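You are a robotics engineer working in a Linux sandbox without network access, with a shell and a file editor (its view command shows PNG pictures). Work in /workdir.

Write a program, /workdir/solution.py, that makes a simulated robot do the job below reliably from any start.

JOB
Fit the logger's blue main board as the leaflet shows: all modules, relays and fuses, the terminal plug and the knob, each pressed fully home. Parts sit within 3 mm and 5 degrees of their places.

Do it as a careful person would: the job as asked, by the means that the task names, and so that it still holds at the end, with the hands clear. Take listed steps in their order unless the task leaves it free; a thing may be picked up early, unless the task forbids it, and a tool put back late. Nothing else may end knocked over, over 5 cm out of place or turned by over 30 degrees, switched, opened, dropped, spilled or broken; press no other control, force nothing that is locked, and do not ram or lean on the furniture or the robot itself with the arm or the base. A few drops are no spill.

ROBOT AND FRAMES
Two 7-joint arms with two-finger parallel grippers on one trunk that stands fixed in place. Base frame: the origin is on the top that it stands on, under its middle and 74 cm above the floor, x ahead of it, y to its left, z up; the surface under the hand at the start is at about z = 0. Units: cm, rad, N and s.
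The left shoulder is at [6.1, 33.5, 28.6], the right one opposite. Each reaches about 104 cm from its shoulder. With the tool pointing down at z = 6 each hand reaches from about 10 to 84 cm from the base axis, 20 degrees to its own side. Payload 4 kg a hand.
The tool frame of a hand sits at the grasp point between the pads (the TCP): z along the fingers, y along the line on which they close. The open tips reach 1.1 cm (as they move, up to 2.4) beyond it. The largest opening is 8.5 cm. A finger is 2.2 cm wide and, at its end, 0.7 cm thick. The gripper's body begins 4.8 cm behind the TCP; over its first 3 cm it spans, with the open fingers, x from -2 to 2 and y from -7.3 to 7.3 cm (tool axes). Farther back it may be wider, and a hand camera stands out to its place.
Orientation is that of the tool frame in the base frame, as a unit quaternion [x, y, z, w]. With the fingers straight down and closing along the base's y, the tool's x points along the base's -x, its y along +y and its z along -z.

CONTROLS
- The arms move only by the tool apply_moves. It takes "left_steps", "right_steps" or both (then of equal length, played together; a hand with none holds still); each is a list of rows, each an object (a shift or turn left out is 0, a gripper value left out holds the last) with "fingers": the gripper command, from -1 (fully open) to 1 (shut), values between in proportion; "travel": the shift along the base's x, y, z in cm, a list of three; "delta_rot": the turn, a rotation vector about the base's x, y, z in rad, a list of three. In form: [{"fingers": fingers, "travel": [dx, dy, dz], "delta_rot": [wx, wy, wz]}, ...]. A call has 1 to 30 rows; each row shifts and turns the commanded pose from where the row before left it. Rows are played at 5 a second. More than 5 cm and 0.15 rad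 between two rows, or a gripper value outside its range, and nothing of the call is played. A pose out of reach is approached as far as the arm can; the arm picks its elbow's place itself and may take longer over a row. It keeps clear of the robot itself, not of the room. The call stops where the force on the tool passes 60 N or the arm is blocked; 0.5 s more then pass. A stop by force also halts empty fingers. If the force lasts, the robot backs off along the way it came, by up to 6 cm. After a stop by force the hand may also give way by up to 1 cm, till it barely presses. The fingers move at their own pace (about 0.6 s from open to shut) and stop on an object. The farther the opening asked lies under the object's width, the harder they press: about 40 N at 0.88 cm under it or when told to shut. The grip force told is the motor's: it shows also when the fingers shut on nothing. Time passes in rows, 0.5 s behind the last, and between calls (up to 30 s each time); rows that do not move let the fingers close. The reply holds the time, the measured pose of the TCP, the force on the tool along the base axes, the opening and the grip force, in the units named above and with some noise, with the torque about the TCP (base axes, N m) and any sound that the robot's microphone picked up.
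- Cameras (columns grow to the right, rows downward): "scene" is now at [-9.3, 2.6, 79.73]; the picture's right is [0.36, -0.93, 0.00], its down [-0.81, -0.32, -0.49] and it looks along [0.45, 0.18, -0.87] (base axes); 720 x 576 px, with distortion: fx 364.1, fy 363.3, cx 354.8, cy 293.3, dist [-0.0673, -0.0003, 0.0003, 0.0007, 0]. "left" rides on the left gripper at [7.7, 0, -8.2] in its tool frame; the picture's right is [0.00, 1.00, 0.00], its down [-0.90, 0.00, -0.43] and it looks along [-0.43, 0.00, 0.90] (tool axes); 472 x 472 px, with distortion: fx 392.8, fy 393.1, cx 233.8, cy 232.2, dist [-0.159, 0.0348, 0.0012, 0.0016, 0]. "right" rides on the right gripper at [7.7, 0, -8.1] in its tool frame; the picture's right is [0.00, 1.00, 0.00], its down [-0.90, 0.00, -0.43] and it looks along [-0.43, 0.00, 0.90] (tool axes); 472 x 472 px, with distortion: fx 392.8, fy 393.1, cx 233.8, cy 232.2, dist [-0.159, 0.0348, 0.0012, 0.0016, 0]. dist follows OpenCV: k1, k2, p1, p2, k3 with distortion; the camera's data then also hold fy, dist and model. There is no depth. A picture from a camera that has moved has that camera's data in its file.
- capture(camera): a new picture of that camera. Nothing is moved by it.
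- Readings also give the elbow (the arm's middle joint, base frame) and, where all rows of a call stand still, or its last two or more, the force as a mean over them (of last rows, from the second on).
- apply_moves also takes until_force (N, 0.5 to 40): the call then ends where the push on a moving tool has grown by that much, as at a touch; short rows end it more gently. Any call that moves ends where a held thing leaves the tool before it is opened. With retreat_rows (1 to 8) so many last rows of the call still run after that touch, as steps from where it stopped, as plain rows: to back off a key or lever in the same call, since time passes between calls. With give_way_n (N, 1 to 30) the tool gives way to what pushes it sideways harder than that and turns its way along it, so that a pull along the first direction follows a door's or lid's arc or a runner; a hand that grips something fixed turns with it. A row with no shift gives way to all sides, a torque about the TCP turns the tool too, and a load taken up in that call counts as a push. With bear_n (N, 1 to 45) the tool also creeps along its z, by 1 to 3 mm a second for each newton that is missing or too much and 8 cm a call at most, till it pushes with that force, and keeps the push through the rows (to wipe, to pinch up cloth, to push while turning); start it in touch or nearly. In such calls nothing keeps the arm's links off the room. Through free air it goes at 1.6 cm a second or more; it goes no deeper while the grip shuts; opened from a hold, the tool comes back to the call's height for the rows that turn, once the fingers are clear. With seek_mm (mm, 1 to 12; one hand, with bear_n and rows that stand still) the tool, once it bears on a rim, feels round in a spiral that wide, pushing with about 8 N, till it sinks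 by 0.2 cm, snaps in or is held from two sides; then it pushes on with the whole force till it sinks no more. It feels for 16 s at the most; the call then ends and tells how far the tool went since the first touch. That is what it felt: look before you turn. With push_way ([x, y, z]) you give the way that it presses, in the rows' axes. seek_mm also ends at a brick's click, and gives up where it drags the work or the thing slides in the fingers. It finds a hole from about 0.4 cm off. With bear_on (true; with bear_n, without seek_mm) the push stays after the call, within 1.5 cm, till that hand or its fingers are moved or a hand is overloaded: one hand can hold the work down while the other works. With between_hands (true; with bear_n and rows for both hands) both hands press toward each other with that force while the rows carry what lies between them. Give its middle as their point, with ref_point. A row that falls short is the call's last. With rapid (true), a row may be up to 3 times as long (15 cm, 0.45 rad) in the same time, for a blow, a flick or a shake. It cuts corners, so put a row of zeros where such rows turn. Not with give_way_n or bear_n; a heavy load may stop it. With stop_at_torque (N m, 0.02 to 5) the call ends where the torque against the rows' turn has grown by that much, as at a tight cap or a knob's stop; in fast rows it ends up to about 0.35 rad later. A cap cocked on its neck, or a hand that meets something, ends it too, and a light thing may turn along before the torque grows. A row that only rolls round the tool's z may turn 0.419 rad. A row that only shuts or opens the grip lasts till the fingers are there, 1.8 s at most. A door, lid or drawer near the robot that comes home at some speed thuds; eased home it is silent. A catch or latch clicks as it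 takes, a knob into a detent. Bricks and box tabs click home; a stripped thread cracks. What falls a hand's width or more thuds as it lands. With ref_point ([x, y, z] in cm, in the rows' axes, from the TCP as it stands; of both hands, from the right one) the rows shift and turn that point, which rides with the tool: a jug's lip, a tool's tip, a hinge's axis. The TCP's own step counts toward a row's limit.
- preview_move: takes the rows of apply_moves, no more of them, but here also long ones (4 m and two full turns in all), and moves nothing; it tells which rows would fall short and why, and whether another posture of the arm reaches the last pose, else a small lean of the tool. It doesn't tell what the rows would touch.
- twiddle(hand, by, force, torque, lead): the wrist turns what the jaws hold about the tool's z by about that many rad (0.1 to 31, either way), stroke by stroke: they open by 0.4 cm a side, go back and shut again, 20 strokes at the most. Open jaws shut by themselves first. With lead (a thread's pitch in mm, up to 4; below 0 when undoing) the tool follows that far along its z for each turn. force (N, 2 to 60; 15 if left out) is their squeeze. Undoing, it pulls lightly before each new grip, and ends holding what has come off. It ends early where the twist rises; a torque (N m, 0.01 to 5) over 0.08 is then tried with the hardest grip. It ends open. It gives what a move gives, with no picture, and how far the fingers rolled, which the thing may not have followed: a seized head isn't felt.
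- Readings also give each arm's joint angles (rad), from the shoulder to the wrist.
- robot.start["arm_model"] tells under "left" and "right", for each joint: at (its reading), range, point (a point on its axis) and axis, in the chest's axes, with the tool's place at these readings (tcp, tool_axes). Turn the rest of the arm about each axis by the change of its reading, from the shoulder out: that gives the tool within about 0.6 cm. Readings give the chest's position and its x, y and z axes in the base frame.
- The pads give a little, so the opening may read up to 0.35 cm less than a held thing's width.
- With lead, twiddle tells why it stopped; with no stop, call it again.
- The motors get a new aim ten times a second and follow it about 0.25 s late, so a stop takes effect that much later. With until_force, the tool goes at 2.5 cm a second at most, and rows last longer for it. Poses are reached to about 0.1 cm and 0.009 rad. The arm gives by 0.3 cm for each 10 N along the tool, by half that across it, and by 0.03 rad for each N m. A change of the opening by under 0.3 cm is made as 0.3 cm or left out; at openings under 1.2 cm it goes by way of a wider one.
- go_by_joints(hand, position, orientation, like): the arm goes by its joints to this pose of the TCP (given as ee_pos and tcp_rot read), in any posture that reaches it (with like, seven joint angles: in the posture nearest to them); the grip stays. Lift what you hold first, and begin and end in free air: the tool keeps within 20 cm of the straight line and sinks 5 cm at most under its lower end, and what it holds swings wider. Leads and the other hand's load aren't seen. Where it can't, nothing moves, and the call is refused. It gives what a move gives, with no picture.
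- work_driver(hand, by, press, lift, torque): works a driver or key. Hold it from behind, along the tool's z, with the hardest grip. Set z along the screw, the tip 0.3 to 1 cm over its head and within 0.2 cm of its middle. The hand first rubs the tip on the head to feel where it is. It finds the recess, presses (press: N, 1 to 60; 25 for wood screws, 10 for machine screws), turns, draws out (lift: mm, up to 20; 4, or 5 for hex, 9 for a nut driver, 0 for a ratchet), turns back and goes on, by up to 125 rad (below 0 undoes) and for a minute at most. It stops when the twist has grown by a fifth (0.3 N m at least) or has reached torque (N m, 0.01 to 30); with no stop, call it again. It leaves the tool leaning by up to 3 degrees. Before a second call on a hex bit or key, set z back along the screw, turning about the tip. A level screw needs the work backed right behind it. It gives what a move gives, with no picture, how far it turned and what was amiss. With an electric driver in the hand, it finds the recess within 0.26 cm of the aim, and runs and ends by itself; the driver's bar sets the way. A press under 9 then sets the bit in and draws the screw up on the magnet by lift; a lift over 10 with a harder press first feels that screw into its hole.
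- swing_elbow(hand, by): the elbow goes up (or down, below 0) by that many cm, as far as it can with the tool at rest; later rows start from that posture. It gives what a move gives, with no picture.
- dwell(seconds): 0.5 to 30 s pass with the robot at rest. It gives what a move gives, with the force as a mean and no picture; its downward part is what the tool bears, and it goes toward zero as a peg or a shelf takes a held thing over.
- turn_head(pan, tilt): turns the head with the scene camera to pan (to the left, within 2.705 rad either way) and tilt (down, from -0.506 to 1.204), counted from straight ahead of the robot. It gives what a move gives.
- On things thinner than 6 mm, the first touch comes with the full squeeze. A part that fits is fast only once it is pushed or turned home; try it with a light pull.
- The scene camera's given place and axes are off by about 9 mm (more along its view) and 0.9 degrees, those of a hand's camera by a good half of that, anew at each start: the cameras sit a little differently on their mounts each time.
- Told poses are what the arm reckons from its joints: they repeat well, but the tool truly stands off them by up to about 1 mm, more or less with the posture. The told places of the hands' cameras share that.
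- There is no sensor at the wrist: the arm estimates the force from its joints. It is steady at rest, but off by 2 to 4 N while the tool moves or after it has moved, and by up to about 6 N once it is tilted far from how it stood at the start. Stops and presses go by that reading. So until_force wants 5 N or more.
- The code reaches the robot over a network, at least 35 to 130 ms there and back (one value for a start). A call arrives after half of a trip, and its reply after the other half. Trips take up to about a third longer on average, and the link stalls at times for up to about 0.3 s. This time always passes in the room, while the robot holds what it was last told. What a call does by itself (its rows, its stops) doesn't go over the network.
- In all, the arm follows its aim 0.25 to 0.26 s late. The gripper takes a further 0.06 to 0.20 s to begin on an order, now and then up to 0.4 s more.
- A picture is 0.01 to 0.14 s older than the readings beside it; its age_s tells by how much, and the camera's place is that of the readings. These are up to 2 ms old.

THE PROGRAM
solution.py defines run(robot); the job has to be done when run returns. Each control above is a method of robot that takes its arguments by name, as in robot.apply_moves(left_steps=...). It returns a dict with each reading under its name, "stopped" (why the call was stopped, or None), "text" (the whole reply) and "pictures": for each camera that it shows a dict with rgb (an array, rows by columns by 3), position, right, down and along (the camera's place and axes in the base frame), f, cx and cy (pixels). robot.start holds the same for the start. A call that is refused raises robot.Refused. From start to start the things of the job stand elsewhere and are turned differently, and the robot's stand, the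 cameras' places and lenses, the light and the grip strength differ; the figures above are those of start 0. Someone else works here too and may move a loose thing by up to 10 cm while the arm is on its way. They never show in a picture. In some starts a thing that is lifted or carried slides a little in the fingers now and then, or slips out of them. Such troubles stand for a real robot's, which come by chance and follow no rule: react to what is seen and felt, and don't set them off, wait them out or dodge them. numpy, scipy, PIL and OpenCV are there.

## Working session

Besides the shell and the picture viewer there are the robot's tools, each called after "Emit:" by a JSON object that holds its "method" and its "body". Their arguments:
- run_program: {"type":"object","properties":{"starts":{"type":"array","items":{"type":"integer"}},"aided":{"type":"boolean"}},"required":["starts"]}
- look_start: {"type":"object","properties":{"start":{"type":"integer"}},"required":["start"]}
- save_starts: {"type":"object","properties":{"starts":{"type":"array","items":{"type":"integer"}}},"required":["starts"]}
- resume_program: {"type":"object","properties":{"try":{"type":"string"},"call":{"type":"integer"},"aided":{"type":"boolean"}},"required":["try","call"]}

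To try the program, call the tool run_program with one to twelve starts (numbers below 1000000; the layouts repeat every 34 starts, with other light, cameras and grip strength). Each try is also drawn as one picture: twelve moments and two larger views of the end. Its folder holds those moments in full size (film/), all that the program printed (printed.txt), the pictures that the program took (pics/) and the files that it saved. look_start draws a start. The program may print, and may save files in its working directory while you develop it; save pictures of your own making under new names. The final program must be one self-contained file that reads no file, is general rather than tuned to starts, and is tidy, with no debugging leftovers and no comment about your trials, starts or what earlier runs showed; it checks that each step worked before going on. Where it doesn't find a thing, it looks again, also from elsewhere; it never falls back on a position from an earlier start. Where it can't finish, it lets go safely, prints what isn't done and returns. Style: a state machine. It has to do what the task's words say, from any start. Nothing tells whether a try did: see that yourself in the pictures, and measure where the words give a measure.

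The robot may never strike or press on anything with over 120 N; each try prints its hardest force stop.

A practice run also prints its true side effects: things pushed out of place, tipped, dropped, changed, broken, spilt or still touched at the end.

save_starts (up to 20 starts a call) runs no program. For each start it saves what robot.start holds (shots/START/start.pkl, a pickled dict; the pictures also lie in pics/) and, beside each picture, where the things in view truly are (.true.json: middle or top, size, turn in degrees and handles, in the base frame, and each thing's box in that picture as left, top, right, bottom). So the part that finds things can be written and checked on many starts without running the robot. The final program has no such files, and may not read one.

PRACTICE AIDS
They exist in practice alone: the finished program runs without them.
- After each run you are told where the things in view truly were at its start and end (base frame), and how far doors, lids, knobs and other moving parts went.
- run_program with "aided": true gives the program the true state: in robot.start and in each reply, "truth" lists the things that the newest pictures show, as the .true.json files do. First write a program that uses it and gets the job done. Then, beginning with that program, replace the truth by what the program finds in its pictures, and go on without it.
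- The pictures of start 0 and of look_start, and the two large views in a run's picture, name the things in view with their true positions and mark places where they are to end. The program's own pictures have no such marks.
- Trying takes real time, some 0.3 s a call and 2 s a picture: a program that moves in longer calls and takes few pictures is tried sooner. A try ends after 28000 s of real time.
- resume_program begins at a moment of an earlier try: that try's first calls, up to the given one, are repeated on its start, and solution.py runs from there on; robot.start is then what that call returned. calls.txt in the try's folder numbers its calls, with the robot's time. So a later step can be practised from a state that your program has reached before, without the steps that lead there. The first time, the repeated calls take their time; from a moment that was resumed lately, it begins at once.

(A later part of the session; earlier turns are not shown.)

Emit:
{"method": "run_program", "body": {"starts": [138,139,140,141,143,149,151,152,153,155,156], "aided": false}}

```text
start 138: the program ran to its end; ended at 1535 s after 666 calls; force stops 0; side effects: none; picture: runs/048_start138/film.png
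truly, at the start (base frame, cm): blue main board middle [18.4, -9.7, 2.1], turned -91.0 degrees; display module middle [27.4, 20.1, 0.9], turned -21.0 degrees; controller module middle [11.4, 21.9, 0.9], turned -137.0 degrees; red driver module middle [31.3, 4.0, 1.4], turned -115.0 degrees; purple shunt module middle [46.4, -27.9, 1.0], turned -28.0 degrees; orange relay middle [36.0, -13.4, 1.1], turned -31.0 degrees; orange relay middle [17.1, -33.6, 1.1], turned 7.0 degrees; red blade fuse middle [17.3, 6.4, 0.2], turned 117.0 degrees; blue blade fuse middle [24.4, 8.9, 0.2], turned -45.0 degrees; silver knob middle [31.6, -30.1, 0.9], turned 145.0 degrees; logger leaflet middle [54.0, 6.7, 13.3], turned -88.0 degrees
truly, at the end (base frame, cm): blue main board middle [18.4, -9.7, 2.1], turned -91.0 degrees; display module middle [22.3, -3.6, 3.0], turned -91.0 degrees; controller module middle [17.1, -3.1, 3.0], turned -91.0 degrees; red driver module middle [22.1, -11.2, 3.4], turned -91.0 degrees; purple shunt module middle [17.0, -10.5, 3.0], turned -91.0 degrees; orange relay middle [22.4, -17.0, 4.0], turned -91.0 degrees; orange relay middle [18.0, -16.9, 4.0], turned -91.0 degrees; red blade fuse middle [13.2, -1.0, 3.3], turned -91.0 degrees; blue blade fuse middle [13.1, -5.0, 3.2], turned -92.0 degrees; green terminal plug middle [13.1, -10.4, 3.2], turned -91.0 degrees; silver knob middle [13.8, -17.2, 3.9], turned 44.0 degrees
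Setback (shunt): it can't be made out.
Setback (red fuse): the fingers did not close on the part as planned.
All parts are fitted.

start 139: the program ran to its end; ended at 1633 s after 737 calls; force stops 0; side effects: none; picture: runs/048_start139/film.png
truly, at the start (base frame, cm): blue main board middle [22.3, -3.6, 2.1], turned -87.0 degrees; display module middle [11.0, 19.7, 0.9], turned -73.0 degrees; controller module middle [27.0, 14.1, 0.9], turned 2.0 degrees; red driver module middle [10.2, -13.0, 1.4], turned 164.0 degrees; purple shunt module middle [5.0, -19.8, 1.0], turned 81.0 degrees; orange relay middle [15.8, -28.3, 1.1], turned 71.0 degrees; orange relay middle [7.5, -6.8, 1.1], turned -26.0 degrees; red blade fuse middle [29.2, 21.1, 0.2], turned -51.0 degrees; blue blade fuse middle [21.2, 32.5, 0.2], turned 153.0 degrees; green terminal plug middle [36.8, -32.9, 0.8], turned 65.0 degrees; silver knob middle [25.9, -25.8, 0.9], turned -106.0 degrees; logger leaflet middle [49.4, 6.0, 13.3], turned -99.0 degrees; fuse stand middle [22.5, 26.5, 0.6], turned -90.0 degrees
truly, at the end (base frame, cm): blue main board middle [22.3, -3.6, 2.1], turned -87.0 degrees; display module middle [25.8, 2.8, 3.0], turned -87.0 degrees; controller module middle [20.5, 2.9, 2.9], turned -87.0 degrees; red driver module middle [26.1, -4.9, 3.4], turned -87.0 degrees; purple shunt module middle [20.9, -4.5, 3.1], turned -87.0 degrees; orange relay middle [22.5, -10.8, 4.0], turned -87.0 degrees; orange relay middle [26.8, -10.6, 4.0], turned -87.0 degrees; red blade fuse middle [16.4, 4.7, 3.2], turned -85.0 degrees; blue blade fuse middle [16.7, 0.7, 3.2], turned -88.0 degrees; green terminal plug middle [17.0, -4.7, 3.2], turned -87.0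 degrees; silver knob middle [18.3, -11.4, 3.9], turned 77.0 degrees
Setback (blue fuse): it can't be made out.
All parts are fitted.

start 140: the program ran to its end; ended at 1520 s after 653 calls; force stops 0; side effects: none; picture: runs/048_start140/film.png
truly, at the start (base frame, cm): blue main board middle [29.7, 1.8, 2.1], turned -85.0 degrees; display module middle [35.5, 26.0, 0.9], turned 10.0 degrees; controller module middle [38.9, 47.8, 0.9], turned -141.0 degrees; red driver module middle [38.0, -36.2, 1.4], turned -69.0 degrees; purple shunt module middle [25.1, -19.3, 1.0], turned 109.0 degrees; orange relay middle [32.5, -26.6, 1.1], turned -168.0 degrees; orange relay middle [7.7, -17.7, 1.1], turned -140.0 degrees; red blade fuse middle [24.5, 20.1, 0.2], turned -80.0 degrees; blue blade fuse middle [7.8, 7.4, 0.2], turned 140.0 degrees; green terminal plug middle [38.7, -17.4, 0.8], turned -58.0 degrees; silver knob middle [32.4, -19.0, 0.9], turned -103.0 degrees; logger leaflet middle [53.8, 2.0, 13.3], turned -84.0 degrees; fuse stand middle [27.5, 36.5, 0.6], turned -90.0 degrees
truly, at the end (base frame, cm): blue main board middle [29.7, 1.8, 2.1], turned -85.0 degrees; display module middle [33.0, 8.3, 3.0], turned -85.0 degrees; controller module middle [27.8, 8.2, 3.0], turned -84.0 degrees; red driver module middle [33.7, 0.8, 3.4], turned -85.0 degrees; purple shunt module middle [28.4, 0.9, 3.1], turned -85.0 degrees; orange relay middle [34.6, -5.1, 4.1], turned -86.0 degrees; orange relay middle [30.3, -5.4, 4.1], turned -85.0 degrees; red blade fuse middle [23.6, 9.9, 3.3], turned 94.0 degrees; blue blade fuse middle [23.9, 6.0, 3.2], turned -84.0 degrees; green terminal plug middle [24.5, 0.5, 3.2], turned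 -85.0 degrees; silver knob middle [26.0, -6.2, 3.9], turned 136.0 degrees
All parts are fitted.

start 141: the program ran to its end; ended at 1560 s after 687 calls; force stops 0; side effects: none; picture: runs/048_start141/film.png
truly, at the start (base frame, cm): blue main board middle [18.1, -0.3, 2.1], turned -112.0 degrees; display module middle [27.6, 20.0, 0.9], turned 48.0 degrees; controller module middle [36.8, 34.6, 0.9], turned 151.0 degrees; red driver module middle [18.8, -38.7, 1.4], turned -84.0 degrees; purple shunt module middle [11.8, -18.0, 1.0], turned -3.0 degrees; orange relay middle [30.0, -22.0, 1.1], turned -169.0 degrees; orange relay middle [3.8, -23.6, 1.1], turned 87.0 degrees; red blade fuse middle [15.5, 23.1, 0.2], turned 143.0 degrees; blue blade fuse middle [7.0, 18.3, 0.2], turned 121.0 degrees; green terminal plug middle [20.2, -26.7, 0.8], turned 162.0 degrees; silver knob middle [33.1, -9.5, 0.9], turned -144.0 degrees; logger leaflet middle [50.6, -4.8, 13.3], turned -79.0 degrees; fuse stand middle [22.5, 31.5, 0.6], turned -90.0 degrees
truly, at the end (base frame, cm): blue main board middle [18.1, -0.3, 2.1], turned -112.0 degrees; display module middle [23.9, 4.1, 3.0], turned -112.0 degrees; controller module middle [19.2, 6.3, 2.9], turned -112.0 degrees; red driver module middle [21.1, -3.0, 3.4], turned -112.0 degrees; purple shunt module middle [16.5, -0.5, 3.0], turned -112.0 degrees; orange relay middle [15.2, -6.9, 4.0], turned -112.0 degrees; orange relay middle [19.3, -8.5, 4.0], turned -111.0 degrees; red blade fuse middle [16.2, 9.7, 3.2], turned -114.0 degrees; blue blade fuse middle [14.8, 6.0, 3.2], turned -112.0 degrees; green terminal plug middle [12.9, 1.0, 3.2], turned -112.0 degrees; silver knob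 middle [11.2, -5.7, 3.9], turned -39.0 degrees
Setback (blue fuse): the fingers did not close on the part as planned.
All parts are fitted.

start 143: the program ran to its end; ended at 1759 s after 742 calls; force stops 0; side effects: none; picture: runs/048_start143/film.png
truly, at the start (base frame, cm): blue main board middle [26.9, -2.1, 2.1], turned -90.0 degrees; display module middle [13.2, 12.8, 0.9], turned -160.0 degrees; controller module middle [34.2, 28.6, 0.9], turned -24.0 degrees; red driver module middle [41.7, -31.0, 1.4], turned -8.0 degrees; purple shunt module middle [13.8, -1.1, 1.0], turned 42.0 degrees; orange relay middle [8.4, -23.5, 1.1], turned 71.0 degrees; orange relay middle [47.6, -22.1, 1.1], turned -96.0 degrees; red blade fuse middle [35.7, 46.4, 0.2], turned 175.0 degrees; blue blade fuse middle [18.7, 23.4, 0.2], turned 79.0 degrees; green terminal plug middle [34.7, -26.0, 0.8], turned -165.0 degrees; silver knob middle [31.9, -20.9, 0.9], turned 172.0 degrees; logger leaflet middle [55.8, 2.9, 13.3], turned -86.0 degrees; fuse stand middle [27.5, 36.5, 0.6], turned -90.0 degrees
truly, at the end (base frame, cm): blue main board middle [26.9, -2.1, 2.1], turned -90.0 degrees; display module middle [30.7, 4.2, 3.0], turned -90.0 degrees; controller module middle [25.5, 4.5, 2.9], turned -90.0 degrees; red driver module middle [30.7, -3.4, 3.4], turned -90.0 degrees; purple shunt module middle [25.5, -2.9, 3.1], turned -90.0 degrees; orange relay middle [26.7, -9.3, 4.0], turned -90.0 degrees; orange relay middle [31.1, -9.3, 4.0], turned -90.0 degrees; red blade fuse middle [21.5, 6.5, 3.2], turned -90.0 degrees; blue blade fuse middle [21.5, 2.5, 3.3], turned -92.0 degrees; green terminal plug middle [21.6, -2.9, 3.2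], turned -90.0 degrees; silver knob middle [22.5, -9.7, 3.9], turned 150.0 degrees
Setback (red fuse): it can't be made out.
All parts are fitted.

start 149: the program ran to its end; ended at 1514 s after 643 calls; force stops 0; side effects: none; picture: runs/048_start149/film.png
truly, at the start (base frame, cm): blue main board middle [22.6, 5.2, 2.1], turned -156.0 degrees; display module middle [38.7, 25.9, 0.9], turned 114.0 degrees; controller module middle [26.1, 29.1, 0.9], turned 172.0 degrees; red driver module middle [21.6, -25.2, 1.4], turned 18.0 degrees; purple shunt module middle [10.7, -21.7, 1.0], turned 138.0 degrees; orange relay middle [33.1, -11.1, 1.1], turned -129.0 degrees; orange relay middle [18.1, -17.0, 1.1], turned -1.0 degrees; red blade fuse middle [30.6, 19.8, 0.2], turned 171.0 degrees; green terminal plug middle [22.9, -16.1, 0.8], turned 56.0 degrees; silver knob middle [30.6, -25.6, 0.9], turned -60.0 degrees; logger leaflet middle [54.9, 9.1, 13.3], turned -95.0 degrees; fuse stand middle [27.5, 36.5, 0.6], turned -90.0 degrees
truly, at the end (base frame, cm): blue main board middle [22.6, 5.2, 2.1], turned -156.0 degrees; display module middle [29.8, 4.3, 3.0], turned -156.0 degrees; controller module middle [28.0, 9.2, 3.0], turned -155.0 degrees; red driver module middle [22.8, 1.1, 3.4], turned -156.0 degrees; purple shunt module middle [21.3, 6.1, 3.1], turned -155.0 degrees; orange relay middle [15.9, 2.4, 4.1], turned -156.0 degrees; orange relay middle [17.7, -1.6, 4.1], turned -156.0 degrees; red blade fuse middle [28.2, 13.6, 3.2], turned -154.0 degrees; blue blade fuse middle [24.5, 12.0, 3.2], turned -156.0 degrees; green terminal plug middle [19.7, 9.7, 3.2], turned -156.0 degrees; silver knob middle [13.8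, 6.1, 3.9], turned 115.0 degrees
Setback (knob): it can't be made out.
Setback (knob): it has slipped out of the fingers.
All parts are fitted.

start 151: the program ran to its end; ended at 1555 s after 680 calls; force stops 0; side effects: none; picture: runs/048_start151/film.png
truly, at the start (base frame, cm): blue main board middle [27.5, -25.0, 2.1], turned -90.0 degrees; display module middle [40.4, 10.9, 0.9], turned -18.0 degrees; controller module middle [14.7, -4.7, 0.9], turned 127.0 degrees; red driver module middle [7.2, -19.6, 1.4], turned 58.0 degrees; purple shunt module middle [31.8, -43.4, 1.0], turned -25.0 degrees; orange relay middle [35.9, -57.2, 1.1], turned -23.0 degrees; orange relay middle [39.6, -20.8, 1.1], turned -126.0 degrees; red blade fuse middle [7.6, 8.4, 0.2], turned 22.0 degrees; blue blade fuse middle [32.1, -5.6, 0.2], turned 153.0 degrees; green terminal plug middle [23.6, -47.1, 0.8], turned -26.0 degrees; silver knob middle [5.5, -56.7, 0.9], turned -80.0 degrees; fuse stand middle [27.5, 6.5, 0.6], turned -90.0 degrees; logger leaflet middle [56.3, -29.8, 13.3], turned -88.0 degrees
truly, at the end (base frame, cm): blue main board middle [27.5, -25.0, 2.1], turned -90.0 degrees; display module middle [31.3, -18.8, 3.0], turned -90.0 degrees; controller module middle [26.1, -18.4, 2.9], turned -90.0 degrees; red driver module middle [31.3, -26.4, 3.4], turned -90.0 degrees; purple shunt module middle [26.1, -25.8, 3.1], turned -90.0 degrees; orange relay middle [31.7, -32.2, 4.0], turned -90.0 degrees; orange relay middle [27.3, -32.2, 4.0], turned -90.0 degrees; red blade fuse middle [22.1, -16.4, 3.2], turned -91.0 degrees; blue blade fuse middle [22.1, -20.4, 3.2], turned 90.0 degrees; green terminal plug middle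 [22.2, -25.8, 3.2], turned -90.0 degrees; silver knob middle [23.1, -32.6, 3.9], turned 74.0 degrees
Setback (knob): it can't be made out.
All parts are fitted.

start 152: the program ran to its end; ended at 1690 s after 739 calls; force stops 0; side effects: none; picture: runs/048_start152/film.png
truly, at the start (base frame, cm): blue main board middle [27.5, -14.5, 2.1], turned -89.0 degrees; display module middle [32.4, 6.7, 0.9], turned 53.0 degrees; controller module middle [10.1, -4.0, 0.9], turned -108.0 degrees; red driver module middle [6.2, -20.7, 1.4], turned -173.0 degrees; purple shunt module middle [29.9, -41.7, 1.0], turned 104.0 degrees; orange relay middle [18.8, -36.0, 1.1], turned 117.0 degrees; orange relay middle [25.8, -31.5, 1.1], turned 92.0 degrees; red blade fuse middle [6.0, -12.9, 0.2], turned -120.0 degrees; blue blade fuse middle [40.1, 17.6, 0.2], turned 150.0 degrees; green terminal plug middle [13.1, -20.6, 0.8], turned -124.0 degrees; silver knob middle [32.0, -32.7, 0.9], turned 175.0 degrees; logger leaflet middle [55.4, -13.2, 13.3], turned -98.0 degrees
truly, at the end (base frame, cm): blue main board middle [27.5, -14.5, 2.1], turned -89.0 degrees; display module middle [31.2, -8.3, 3.0], turned -89.0 degrees; controller module middle [26.0, -7.9, 3.0], turned -89.0 degrees; red driver module middle [31.3, -15.9, 3.4], turned -89.0 degrees; purple shunt module middle [26.1, -15.3, 3.1], turned -89.0 degrees; orange relay middle [31.9, -21.6, 4.0], turned -89.0 degrees; orange relay middle [27.5, -21.7, 4.0], turned -89.0 degrees; red blade fuse middle [21.9, -6.1, 3.2], turned -90.0 degrees; blue blade fuse middle [22.0, -10.1, 3.2], turned 90.0 degrees; green terminal plug middle [22.2, -15.5, 3.2], turned -89.0 degrees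; silver knob middle [23.3, -22.2, 3.9], turned 117.0 degrees
Setback (driver): the fingers did not close on the part as planned.
Setback (driver): the fingers did not close on the part as planned.
All parts are fitted.

start 153: the program ran to its end; ended at 1661 s after 736 calls; force stops 0; side effects: none; picture: runs/048_start153/film.png
truly, at the start (base frame, cm): blue main board middle [29.6, -21.4, 2.1], turned -95.0 degrees; display module middle [5.7, -13.3, 0.9], turned -159.0 degrees; controller module middle [43.7, 4.2, 0.9], turned 176.0 degrees; purple shunt module middle [39.3, -47.2, 1.0], turned -18.0 degrees; orange relay middle [23.8, -41.0, 1.1], turned -138.0 degrees; orange relay middle [33.8, -53.3, 1.1], turned -152.0 degrees; red blade fuse middle [37.2, -5.0, 0.2], turned -103.0 degrees; blue blade fuse middle [8.2, 8.5, 0.2], turned -21.0 degrees; green terminal plug middle [18.2, -38.9, 0.8], turned 170.0 degrees; silver knob middle [27.0, -53.0, 0.9], turned -93.0 degrees; fuse stand middle [27.5, 6.5, 0.6], turned -90.0 degrees; logger leaflet middle [55.2, -24.0, 13.3], turned -91.0 degrees
truly, at the end (base frame, cm): blue main board middle [29.6, -21.4, 2.1], turned -95.0 degrees; display module middle [34.0, -15.6, 3.0], turned -95.0 degrees; controller module middle [28.8, -14.8, 3.0], turned -95.0 degrees; red driver module middle [33.3, -23.1, 3.4], turned -95.0 degrees; purple shunt module middle [28.2, -22.1, 3.1], turned -94.0 degrees; orange relay middle [28.8, -28.6, 4.0], turned -96.0 degrees; orange relay middle [33.2, -29.0, 4.0], turned -96.0 degrees; red blade fuse middle [25.0, -12.4, 3.3], turned 85.0 degrees; blue blade fuse middle [24.7, -16.4, 3.2], turned 85.0 degrees; green terminal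 plug middle [24.3, -21.8, 3.2], turned -95.0 degrees; silver knob middle [24.6, -28.6, 3.9], turned -129.0 degrees
Setback (relay): the fingers did not close on the part as planned.
Setback (relay): it has slipped out of the fingers.
All parts are fitted.

start 155: the program ran to its end; ended at 1662 s after 709 calls; force stops 0; side effects: none; picture: runs/048_start155/film.png
truly, at the start (base frame, cm): blue main board middle [22.3, 10.9, 2.1], turned 171.0 degrees; display module middle [36.8, 28.2, 0.9], turned 134.0 degrees; controller module middle [16.7, 29.4, 0.9], turned -98.0 degrees; red driver module middle [19.8, -26.5, 1.4], turned 158.0 degrees; purple shunt module middle [27.6, -5.6, 1.0], turned 35.0 degrees; orange relay middle [27.4, -14.7, 1.1], turned -30.0 degrees; orange relay middle [35.6, -12.3, 1.1], turned 36.0 degrees; red blade fuse middle [36.2, 40.4, 0.2], turned 90.0 degrees; green terminal plug middle [13.8, -17.4, 0.8], turned 46.0 degrees; silver knob middle [9.1, -23.6, 0.9], turned 170.0 degrees; logger leaflet middle [54.7, 15.6, 13.3], turned -86.0 degrees; fuse stand middle [27.5, 36.5, 0.6], turned -90.0 degrees
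truly, at the end (base frame, cm): blue main board middle [22.3, 10.9, 2.1], turned 171.0 degrees; display module middle [27.9, 6.2, 3.0], turned 171.0 degrees; controller module middle [29.0, 11.3, 2.9], turned 172.0 degrees; red driver module middle [20.4, 7.3, 3.4], turned 172.0 degrees; purple shunt module middle [21.7, 12.4, 3.1], turned 172.0 degrees; orange relay middle [15.2, 12.1, 4.0], turned 172.0 degrees; orange relay middle [14.6, 7.8, 4.0], turned 171.0 degrees; red blade fuse middle [31.6, 14.9, 3.2], turned -8.0 degrees; blue blade fuse middle [27.6, 15.5, 3.2], turned 172.0 degrees; green terminal plug middle [22.3, 16.2, 3.2], turned 171.0 degrees; silver knob middle [15.4, 16.3, 3.9], turned 76.0 degrees
Setback (controller): it can't be made out.
All parts are fitted.

start 156: the program ran to its end; ended at 1715 s after 742 calls; force stops 0; side effects: none; picture: runs/048_start156/film.png
truly, at the start (base frame, cm): blue main board middle [25.4, 5.9, 2.1], turned -88.0 degrees; display module middle [34.8, 27.9, 0.9], turned 110.0 degrees; controller module middle [26.2, 26.7, 0.9], turned -84.0 degrees; red driver module middle [16.6, -18.1, 1.4], turned -147.0 degrees; purple shunt module middle [37.5, 4.1, 1.0], turned 12.0 degrees; orange relay middle [10.0, -23.3, 1.1], turned -53.0 degrees; orange relay middle [32.0, -16.1, 1.1], turned -158.0 degrees; red blade fuse middle [50.4, 40.0, 0.2], turned 117.0 degrees; blue blade fuse middle [36.6, 39.8, 0.2], turned -123.0 degrees; green terminal plug middle [31.4, -10.3, 0.8], turned -63.0 degrees; silver knob middle [15.6, -28.9, 0.9], turned -67.0 degrees; logger leaflet middle [56.1, 5.5, 13.3], turned -80.0 degrees; fuse stand middle [27.5, 36.5, 0.6], turned -90.0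 degrees
truly, at the end (base frame, cm): blue main board middle [25.4, 5.9, 2.1], turned -88.0 degrees; display module middle [29.0, 12.2, 3.0], turned -88.0 degrees; controller module middle [23.8, 12.5, 3.0], turned -88.0 degrees; red driver module middle [29.2, 4.6, 3.4], turned -88.0 degrees; purple shunt module middle [24.0, 5.1, 3.1], turned -88.0 degrees; orange relay middle [29.8, -1.1, 4.0], turned -88.0 degrees; orange relay middle [25.4, -1.2, 4.0], turned -88.0 degrees; red blade fuse middle [19.7, 14.4, 3.2], turned -88.0 degrees; blue blade fuse middle [19.8, 10.4, 3.2], turned -86.0 degrees; green terminal plug middle [20.1, 5.0, 3.2], turned -88.0 degrees; silver knob middle [21.2, -1.8, 3.9], turned 83.0 degrees
All parts are fitted.
```

Emit:
{"method": "run_program", "body": {"starts": [157,158,159,160,161,162,164,165,166,168,169], "aided": false}}

```text
start 157: the program ran to its end; ended at 1438 s after 676 calls; force stops 0; side effects: none; picture: runs/049_start157/film.png
truly, at the start (base frame, cm): blue main board middle [28.9, -20.9, 2.1], turned -88.0 degrees; display module middle [25.5, 16.0, 0.9], turned -96.0 degrees; controller module middle [30.9, -1.7, 0.9], turned -40.0 degrees; purple shunt module middle [28.1, -53.5, 1.0], turned -96.0 degrees; orange relay middle [28.3, -61.3, 1.1], turned -81.0 degrees; orange relay middle [10.2, -63.3, 1.1], turned 138.0 degrees; red blade fuse middle [9.4, -21.6, 0.2], turned 101.0 degrees; blue blade fuse middle [8.6, -8.7, 0.2], turned 106.0 degrees; green terminal plug middle [21.9, -38.1, 0.8], turned -96.0 degrees; silver knob middle [36.5, -60.1, 0.9], turned -37.0 degrees; logger leaflet middle [54.1, -31.7, 13.3], turned -85.0 degrees; fuse stand middle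 [27.5, 6.5, 0.6], turned -90.0 degrees
truly, at the end (base frame, cm): blue main board middle [28.9, -20.9, 2.1], turned -88.0 degrees; display module middle [32.5, -14.6, 3.0], turned -89.0 degrees; controller module middle [27.3, -14.4, 3.0], turned -88.0 degrees; red driver module middle [32.8, -22.2, 3.4], turned -88.0 degrees; purple shunt module middle [27.5, -21.8, 3.0], turned -88.0 degrees; orange relay middle [29.0, -28.1, 4.0], turned -89.0 degrees; orange relay middle [33.3, -28.0, 4.0], turned -88.0 degrees; red blade fuse middle [23.2, -12.5, 3.2], turned 94.0 degrees; blue blade fuse middle [23.4, -16.6, 3.2], turned 93.0 degrees; green terminal plug middle [23.6, -21.9, 3.2], turned -88.0 degrees; silver knob middle [24.8, -28.7, 3.9], turned -90.0 degrees
Setback (plug): the fingers did not close on the part as planned.
Setback (plug): it is no longer where it was.
All parts are fitted.

start 158: the program ran to its end; ended at 1540 s after 667 calls; force stops 0; side effects: none; picture: runs/049_start158/film.png
truly, at the start (base frame, cm): blue main board middle [30.0, 1.4, 2.1], turned -103.0 degrees; display module middle [26.6, 23.7, 0.9], turned 114.0 degrees; controller module middle [39.2, 29.1, 0.9], turned -167.0 degrees; red driver module middle [36.0, -21.0, 1.4], turned 112.0 degrees; purple shunt module middle [8.3, -19.1, 1.0], turned 7.0 degrees; orange relay middle [44.0, -21.3, 1.1], turned 5.0 degrees; orange relay middle [30.3, -34.1, 1.1], turned -37.0 degrees; red blade fuse middle [15.6, 25.4, 0.2], turned 3.0 degrees; blue blade fuse middle [34.2, 24.0, 0.2], turned 99.0 degrees; green terminal plug middle [8.9, -24.5, 0.8], turned -80.0 degrees; silver knob middle [9.8, -4.3, 0.9], turned 27.0 degrees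; logger leaflet middle [54.8, 6.4, 13.3], turned -92.0 degrees; fuse stand middle [27.5, 36.5, 0.6], turned -90.0 degrees
truly, at the end (base frame, cm): blue main board middle [30.0, 1.4, 2.1], turned -103.0 degrees; display module middle [35.1, 6.6, 3.0], turned -103.0 degrees; controller module middle [30.1, 8.1, 3.0], turned -103.0 degrees; red driver module middle [33.3, -0.8, 3.4], turned -103.0 degrees; purple shunt module middle [28.4, 0.9, 3.1], turned -103.0 degrees; orange relay middle [28.1, -5.6, 4.0], turned -103.0 degrees; orange relay middle [32.4, -6.6, 4.0], turned -103.0 degrees; red blade fuse middle [26.6, 10.9, 3.2], turned -104.0 degrees; blue blade fuse middle [25.7, 7.1, 3.2], turned 79.0 degrees; green terminal plug middle [24.6, 1.8, 3.2], turned -103.0 degrees; silver knob middle [23.9, -5.0, 3.9], turned 46.0 degrees
All parts are fitted.

start 159: the program ran to its end; ended at 1493 s after 651 calls; force stops 0; side effects: none; picture: runs/049_start159/film.png
truly, at the start (base frame, cm): blue main board middle [22.7, 29.1, 2.1], turned -106.0 degrees; display module middle [6.8, 52.9, 0.9], turned -119.0 degrees; red driver module middle [38.5, -5.9, 1.4], turned -39.0 degrees; purple shunt module middle [35.9, 12.1, 1.0], turned 86.0 degrees; orange relay middle [32.1, -3.7, 1.1], turned -63.0 degrees; orange relay middle [33.5, -17.4, 1.1], turned -80.0 degrees; red blade fuse middle [25.6, 47.6, 0.2], turned -43.0 degrees; blue blade fuse middle [37.1, 27.7, 0.2], turned -9.0 degrees; green terminal plug middle [23.2, 8.6, 0.8], turned 100.0 degrees; silver knob middle [11.7, -3.6, 0.9], turned -114.0 degrees; logger leaflet middle [54.3, 30.1, 13.3], turned -82.0 degrees; fuse stand middle [27.5, 56.5, 0.6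], turned -90.0 degrees
truly, at the end (base frame, cm): blue main board middle [22.7, 29.1, 2.1], turned -106.0 degrees; display module middle [28.1, 34.0, 3.0], turned -106.0 degrees; controller module middle [23.2, 35.8, 2.9], turned -106.0 degrees; red driver module middle [26.0, 26.7, 3.4], turned -105.0 degrees; purple shunt module middle [21.2, 28.7, 3.0], turned -106.0 degrees; orange relay middle [24.8, 21.1, 4.0], turned -106.0 degrees; orange relay middle [20.6, 22.2, 4.0], turned -106.0 degrees; red blade fuse middle [19.9, 38.9, 3.2], turned -105.0 degrees; blue blade fuse middle [18.8, 35.0, 3.2], turned -107.0 degrees; green terminal plug middle [17.4, 29.8, 3.3], turned -106.0 degrees; silver knob middle [16.4, 23.0, 3.9], turned 151.0 degrees
All parts are fitted.

start 160: the program ran to its end; ended at 1570 s after 707 calls; force stops 0; side effects: none; picture: runs/049_start160/film.png
truly, at the start (base frame, cm): blue main board middle [17.8, 7.1, 2.1], turned -93.0 degrees; controller module middle [36.3, 27.3, 0.9], turned -84.0 degrees; red driver module middle [27.4, -36.7, 1.4], turned 159.0 degrees; purple shunt module middle [21.6, -13.1, 1.0], turned 143.0 degrees; orange relay middle [30.0, 1.9, 1.1], turned -98.0 degrees; orange relay middle [20.4, -24.6, 1.1], turned -17.0 degrees; red blade fuse middle [36.8, 4.7, 0.2], turned 64.0 degrees; blue blade fuse middle [20.3, 32.8, 0.2], turned -62.0 degrees; green terminal plug middle [26.8, -29.0, 0.8], turned 72.0 degrees; silver knob middle [27.0, -9.4, 0.9], turned -56.0 degrees; logger leaflet middle [55.1, 3.6, 13.3], turned -81.0 degrees; fuse stand middle [27.5, 36.5, 0.6], turned -90.0 degrees
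truly, at the end (base frame, cm): blue main board middle [17.8, 7.1, 2.1], turned -93.0 degrees; display module middle [21.9, 13.1, 3.0], turned -93.0 degrees; controller module middle [16.7, 13.8, 2.9], turned -93.0 degrees; red driver module middle [21.5, 5.5, 3.4], turned -93.0 degrees; purple shunt module middle [16.4, 6.4, 3.1], turned -93.0 degrees; orange relay middle [17.2, -0.1, 4.0], turned -93.0 degrees; orange relay middle [21.6, -0.3, 4.0], turned -93.0 degrees; red blade fuse middle [12.8, 16.0, 3.2], turned 87.0 degrees; blue blade fuse middle [12.6, 11.9, 3.2], turned -93.0 degrees; green terminal plug middle [12.5, 6.6, 3.2], turned -93.0 degrees; silver knob middle [13.0, -0.3, 3.9], turned 165.0 degrees
All parts are fitted.

start 161: the program ran to its end; ended at 1474 s after 655 calls; force stops 0; side effects: none; picture: runs/049_start161/film.png
truly, at the start (base frame, cm): blue main board middle [30.7, 3.1, 2.1], turned -95.0 degrees; display module middle [5.7, 19.7, 0.9], turned -21.0 degrees; controller module middle [24.7, 26.8, 0.9], turned 105.0 degrees; red driver module middle [6.9, -13.7, 1.4], turned -53.0 degrees; purple shunt module middle [23.0, -39.6, 1.0], turned -8.0 degrees; orange relay middle [30.0, -19.2, 1.1], turned -122.0 degrees; orange relay middle [41.0, -28.0, 1.1], turned -11.0 degrees; red blade fuse middle [42.0, 44.2, 0.2], turned 103.0 degrees; blue blade fuse middle [35.9, 28.3, 0.2], turned -164.0 degrees; green terminal plug middle [37.0, -22.7, 0.8], turned -102.0 degrees; silver knob middle [35.6, -37.0, 0.9], turned -116.0 degrees; logger leaflet middle [54.8, 4.3, 13.3], turned -96.0 degrees
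truly, at the end (base frame, cm): blue main board middle [30.7, 3.1, 2.1], turned -95.0 degrees; display module middle [35.0, 8.9, 3.0], turned -95.0 degrees; controller module middle [29.9, 9.8, 2.9], turned -95.0 degrees; red driver module middle [34.4, 1.3, 3.4], turned -95.0 degrees; purple shunt module middle [29.3, 2.4, 3.1], turned -94.0 degrees; orange relay middle [34.3, -4.5, 4.0], turned -95.0 degrees; orange relay middle [29.9, -4.1, 4.0], turned -95.0 degrees; red blade fuse middle [26.1, 12.1, 3.2], turned 86.0 degrees; blue blade fuse middle [25.7, 8.1, 3.2], turned -95.0 degrees; green terminal plug middle [25.4, 2.7, 3.2], turned -95.0 degrees; silver knob middle [25.7, -4.1, 3.9], turned 8.0 degrees
All parts are fitted.

start 162: the program ran to its end; ended at 1422 s after 642 calls; force stops 0; side effects: none; picture: runs/049_start162/film.png
truly, at the start (base frame, cm): blue main board middle [18.4, 7.9, 2.1], turned 79.0 degrees; display module middle [38.3, 34.4, 0.9], turned 176.0 degrees; controller module middle [35.9, 20.7, 0.9], turned 96.0 degrees; red driver module middle [19.6, -12.3, 1.4], turned -88.0 degrees; purple shunt module middle [37.2, -19.0, 1.0], turned 48.0 degrees; orange relay middle [39.9, -32.7, 1.1], turned -68.0 degrees; orange relay middle [48.4, -19.6, 1.1], turned -50.0 degrees; red blade fuse middle [31.9, 6.8, 0.2], turned 69.0 degrees; blue blade fuse middle [25.8, 29.5, 0.2], turned 63.0 degrees; green terminal plug middle [29.7, -32.7, 0.8], turned -46.0 degrees; silver knob middle [26.0, -23.9, 0.9], turned 164.0 degrees; logger leaflet middle [55.2, 8.0, 13.3], turned -84.0 degrees; fuse stand middle [27.5, 36.5, 0.6], turned -90.0 degrees
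truly, at the end (base frame, cm): blue main board middle [18.4, 7.9, 2.1], turned 79.0 degrees; display module middle [13.4, 2.5, 3.0], turned 78.0 degrees; controller module middle [18.4, 1.1, 2.9], turned 79.0 degrees; red driver module middle [14.9, 10.0, 3.4], turned 79.0 degrees; purple shunt module middle [19.9, 8.4, 3.0], turned 79.0 degrees; orange relay middle [15.7, 15.8, 4.0], turned 78.0 degrees; orange relay middle [20.0, 14.9, 4.0], turned 79.0 degrees; red blade fuse middle [22.0, -1.6, 3.1], turned -101.0 degrees; blue blade fuse middle [22.8, 2.3, 3.2], turned -102.0 degrees; green terminal plug middle [23.7, 7.6, 3.2], turned 79.0 degrees; silver knob middle [24.2, 14.5, 3.9], turned 61.0 degrees
Setback (red fuse): the fingers did not close on the part as planned.
All parts are fitted.

start 164: the program ran to its end; ended at 1671 s after 695 calls; force stops 0; side effects: none; picture: runs/049_start164/film.png
truly, at the start (base frame, cm): blue main board middle [30.6, 6.1, 2.1], turned 85.0 degrees; display module middle [35.7, 26.6, 0.9], turned -84.0 degrees; controller module middle [16.3, 22.6, 0.9], turned -142.0 degrees; red driver module middle [25.4, -19.5, 1.4], turned -101.0 degrees; purple shunt module middle [18.2, -15.9, 1.0], turned 122.0 degrees; orange relay middle [38.1, -15.6, 1.1], turned 149.0 degrees; orange relay middle [4.6, -23.4, 1.1], turned 159.0 degrees; red blade fuse middle [16.9, 34.0, 0.2], turned 14.0 degrees; blue blade fuse middle [8.0, 8.1, 0.2], turned -134.0 degrees; green terminal plug middle [26.3, -11.2, 0.8], turned -132.0 degrees; silver knob middle [11.8, -0.6, 0.9], turned 178.0 degrees; logger leaflet middle [55.3, 11.4, 13.3], turned -85.0 degrees; fuse stand middle [27.5, 36.5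, 0.6], turned -90.0 degrees
truly, at the end (base frame, cm): blue main board middle [30.6, 6.1, 2.1], turned 85.0 degrees; display module middle [26.2, 0.2, 3.0], turned 85.0 degrees; controller module middle [31.4, -0.6, 2.9], turned 85.0 degrees; red driver module middle [27.0, 7.8, 3.4], turned 85.0 degrees; purple shunt module middle [32.1, 6.7, 3.0], turned 85.0 degrees; orange relay middle [27.1, 13.7, 4.0], turned 85.0 degrees; orange relay middle [31.5, 13.3, 4.0], turned 85.0 degrees; red blade fuse middle [35.2, -3.0, 3.2], turned 84.0 degrees; blue blade fuse middle [35.6, 1.0, 3.1], turned 85.0 degrees; green terminal plug middle [36.0, 6.3, 3.2], turned 85.0 degrees; silver knob middle [35.7, 13.2, 3.9], turned 114.0 degrees
Setback (controller): it can't be made out.
Setback (controller): it can't be made out.
Setback (relay): it has slipped out of the fingers.
Setback (blue fuse): it is no longer where it was.
All parts are fitted.

start 165: the program ran to its end; ended at 1344 s after 621 calls; force stops 0; side effects: none; picture: runs/049_start165/film.png
truly, at the start (base frame, cm): blue main board middle [28.1, -3.8, 2.1], turned -88.0 degrees; display module middle [44.3, 35.3, 0.9], turned 144.0 degrees; controller module middle [33.6, 16.5, 0.9], turned 60.0 degrees; red driver module middle [40.4, -42.8, 1.4], turned -156.0 degrees; purple shunt module middle [15.8, 3.1, 1.0], turned 118.0 degrees; orange relay middle [16.0, -26.1, 1.1], turned 31.0 degrees; orange relay middle [42.5, -30.2, 1.1], turned 89.0 degrees; red blade fuse middle [39.3, 2.1, 0.2], turned -86.0 degrees; blue blade fuse middle [10.1, 23.7, 0.2], turned 49.0 degrees; green terminal plug middle [28.4, -48.3, 0.8], turned 77.0 degrees; silver knob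 middle [35.5, -20.9, 0.9], turned 23.0 degrees; logger leaflet middle [55.7, -1.2, 13.3], turned -81.0 degrees; fuse stand middle [27.5, 26.5, 0.6], turned -90.0 degrees
truly, at the end (base frame, cm): blue main board middle [28.1, -3.8, 2.1], turned -88.0 degrees; display module middle [31.7, 2.5, 3.0], turned -88.0 degrees; controller module middle [26.5, 2.7, 2.9], turned -88.0 degrees; red driver module middle [31.9, -5.1, 3.4], turned -88.0 degrees; purple shunt module middle [26.7, -4.7, 3.1], turned -88.0 degrees; orange relay middle [28.1, -11.0, 4.0], turned -88.0 degrees; orange relay middle [32.5, -10.9, 4.0], turned -88.0 degrees; red blade fuse middle [22.4, 4.6, 3.1], turned -88.0 degrees; blue blade fuse middle [22.5, 0.5, 3.1], turned -88.0 degrees; green terminal plug middle [22.8, -4.8, 3.2], turned -88.0 degrees; silver knob middle [24.0, -11.6, 3.9], turned 166.0 degrees
All parts are fitted.

start 166: the program ran to its end; ended at 1588 s after 667 calls; force stops 0; side effects: none; picture: runs/049_start166/film.png
truly, at the start (base frame, cm): blue main board middle [29.1, -15.5, 2.1], turned -90.0 degrees; display module middle [30.9, 15.4, 0.9], turned -22.0 degrees; controller module middle [15.3, 26.7, 0.9], turned 7.0 degrees; purple shunt module middle [15.7, -2.3, 1.0], turned -65.0 degrees; orange relay middle [6.6, -21.2, 1.1], turned 163.0 degrees; orange relay middle [18.5, -32.5, 1.1], turned -71.0 degrees; red blade fuse middle [18.8, 8.6, 0.2], turned -133.0 degrees; blue blade fuse middle [22.8, 11.0, 0.2], turned -96.0 degrees; green terminal plug middle [25.1, -36.9, 0.8], turned 86.0 degrees; silver knob middle [34.9, -32.0, 0.9], turned -5.0 degrees; logger leaflet middle [54.9, -5.5, 13.3], turned -82.0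 degrees
truly, at the end (base frame, cm): blue main board middle [29.1, -15.5, 2.1], turned -90.0 degrees; display module middle [33.0, -9.3, 3.0], turned -90.0 degrees; controller module middle [27.8, -8.9, 2.9], turned -91.0 degrees; red driver module middle [32.9, -16.9, 3.4], turned -90.0 degrees; purple shunt module middle [27.7, -16.3, 3.0], turned -91.0 degrees; orange relay middle [28.9, -22.7, 4.0], turned -90.0 degrees; orange relay middle [33.3, -22.7, 4.0], turned -90.0 degrees; red blade fuse middle [23.8, -6.9, 3.2], turned -90.0 degrees; blue blade fuse middle [23.7, -10.9, 3.2], turned -91.0 degrees; green terminal plug middle [23.8, -16.2, 3.2], turned -90.0 degrees; silver knob middle [24.7, -23.1, 3.9], turned -91.0 degrees
Setback (controller): it can't be made out.
All parts are fitted.

start 168: the program ran to its end; ended at 1670 s after 758 calls; force stops 0; side effects: none; picture: runs/049_start168/film.png
truly, at the start (base frame, cm): blue main board middle [30.6, 4.6, 2.1], turned -91.0 degrees; display module middle [10.3, 13.5, 0.9], turned 180.0 degrees; controller module middle [42.6, 31.2, 0.9], turned -159.0 degrees; red driver module middle [17.2, -1.5, 1.4], turned 77.0 degrees; purple shunt module middle [25.7, -14.4, 1.0], turned 38.0 degrees; orange relay middle [45.6, -32.8, 1.1], turned -96.0 degrees; orange relay middle [15.9, -24.8, 1.1], turned 159.0 degrees; red blade fuse middle [30.2, 23.5, 0.2], turned 135.0 degrees; blue blade fuse middle [14.4, 26.8, 0.2], turned -108.0 degrees; green terminal plug middle [22.0, -24.7, 0.8], turned -156.0 degrees; silver knob middle [35.3, -12.9, 0.9], turned 158.0 degrees; logger leaflet middle [55.5, -0.2, 13.3], turned -89.0 degrees; fuse stand middle [27.5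, 36.5, 0.6], turned -90.0 degrees
truly, at the end (base frame, cm): blue main board middle [30.6, 4.6, 2.1], turned -91.0 degrees; display module middle [34.5, 10.7, 3.0], turned -91.0 degrees; controller module middle [29.3, 11.2, 2.9], turned -91.0 degrees; red driver module middle [34.3, 3.1, 3.4], turned -91.0 degrees; purple shunt module middle [29.2, 3.8, 3.0], turned -91.0 degrees; orange relay middle [30.2, -2.6, 4.0], turned -91.0 degrees; orange relay middle [34.6, -2.7, 4.0], turned -91.0 degrees; red blade fuse middle [25.3, 13.2, 3.2], turned -91.0 degrees; blue blade fuse middle [25.2, 9.2, 3.2], turned -92.0 degrees; green terminal plug middle [25.3, 3.9, 3.2], turned -91.0 degrees; silver knob middle [26.0, -2.9, 3.9], turned -166.0 degrees
Setback (relay): it can't be made out.
Setback (relay): it is no longer where it was.
Setback (plug): it is no longer where it was.
Setback (plug): the part is not in the fingers as it should be.
All parts are fitted.

start 169: the program ran to its end; ended at 1525 s after 657 calls; force stops 0; side effects: none; picture: runs/049_start169/film.png
truly, at the start (base frame, cm): blue main board middle [21.7, -15.2, 2.1], turned -7.0 degrees; display module middle [31.7, 6.1, 0.9], turned -112.0 degrees; controller module middle [7.2, 7.0, 0.9], turned -81.0 degrees; red driver module middle [2.8, -24.1, 1.4], turned 113.0 degrees; orange relay middle [19.5, -42.9, 1.1], turned -68.0 degrees; orange relay middle [28.3, -36.3, 1.1], turned -97.0 degrees; red blade fuse middle [17.4, 4.7, 0.2], turned 130.0 degrees; blue blade fuse middle [24.9, -0.2, 0.2], turned -33.0 degrees; green terminal plug middle [28.9, -52.9, 0.8], turned 65.0 degrees; silver knob middle [33.6, -29.9, 0.9], turned -8.0 degrees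; logger leaflet middle [51.8, -19.3, 13.3], turned -104.0 degrees; fuse stand middle [27.5, 16.5, 0.6], turned -90.0 degrees
truly, at the end (base frame, cm): blue main board middle [21.7, -15.2, 2.1], turned -7.0 degrees; display module middle [16.0, -10.7, 3.0], turned -7.0 degrees; controller module middle [15.0, -15.8, 3.0], turned -7.0 degrees; red driver module middle [23.5, -11.6, 3.4], turned -7.0 degrees; purple shunt module middle [22.3, -16.7, 3.1], turned -6.0 degrees; orange relay middle [28.8, -16.3, 4.0], turned -7.0 degrees; orange relay middle [29.3, -11.9, 4.0], turned -7.0 degrees; red blade fuse middle [12.5, -19.6, 3.1], turned -7.0 degrees; blue blade fuse middle [16.5, -20.0, 3.2], turned -6.0 degrees; green terminal plug middle [21.8, -20.6, 3.2], turned -7.0 degrees; silver knob middle [28.7, -20.5, 3.9], turned 82.0 degrees
All parts are fitted.
```

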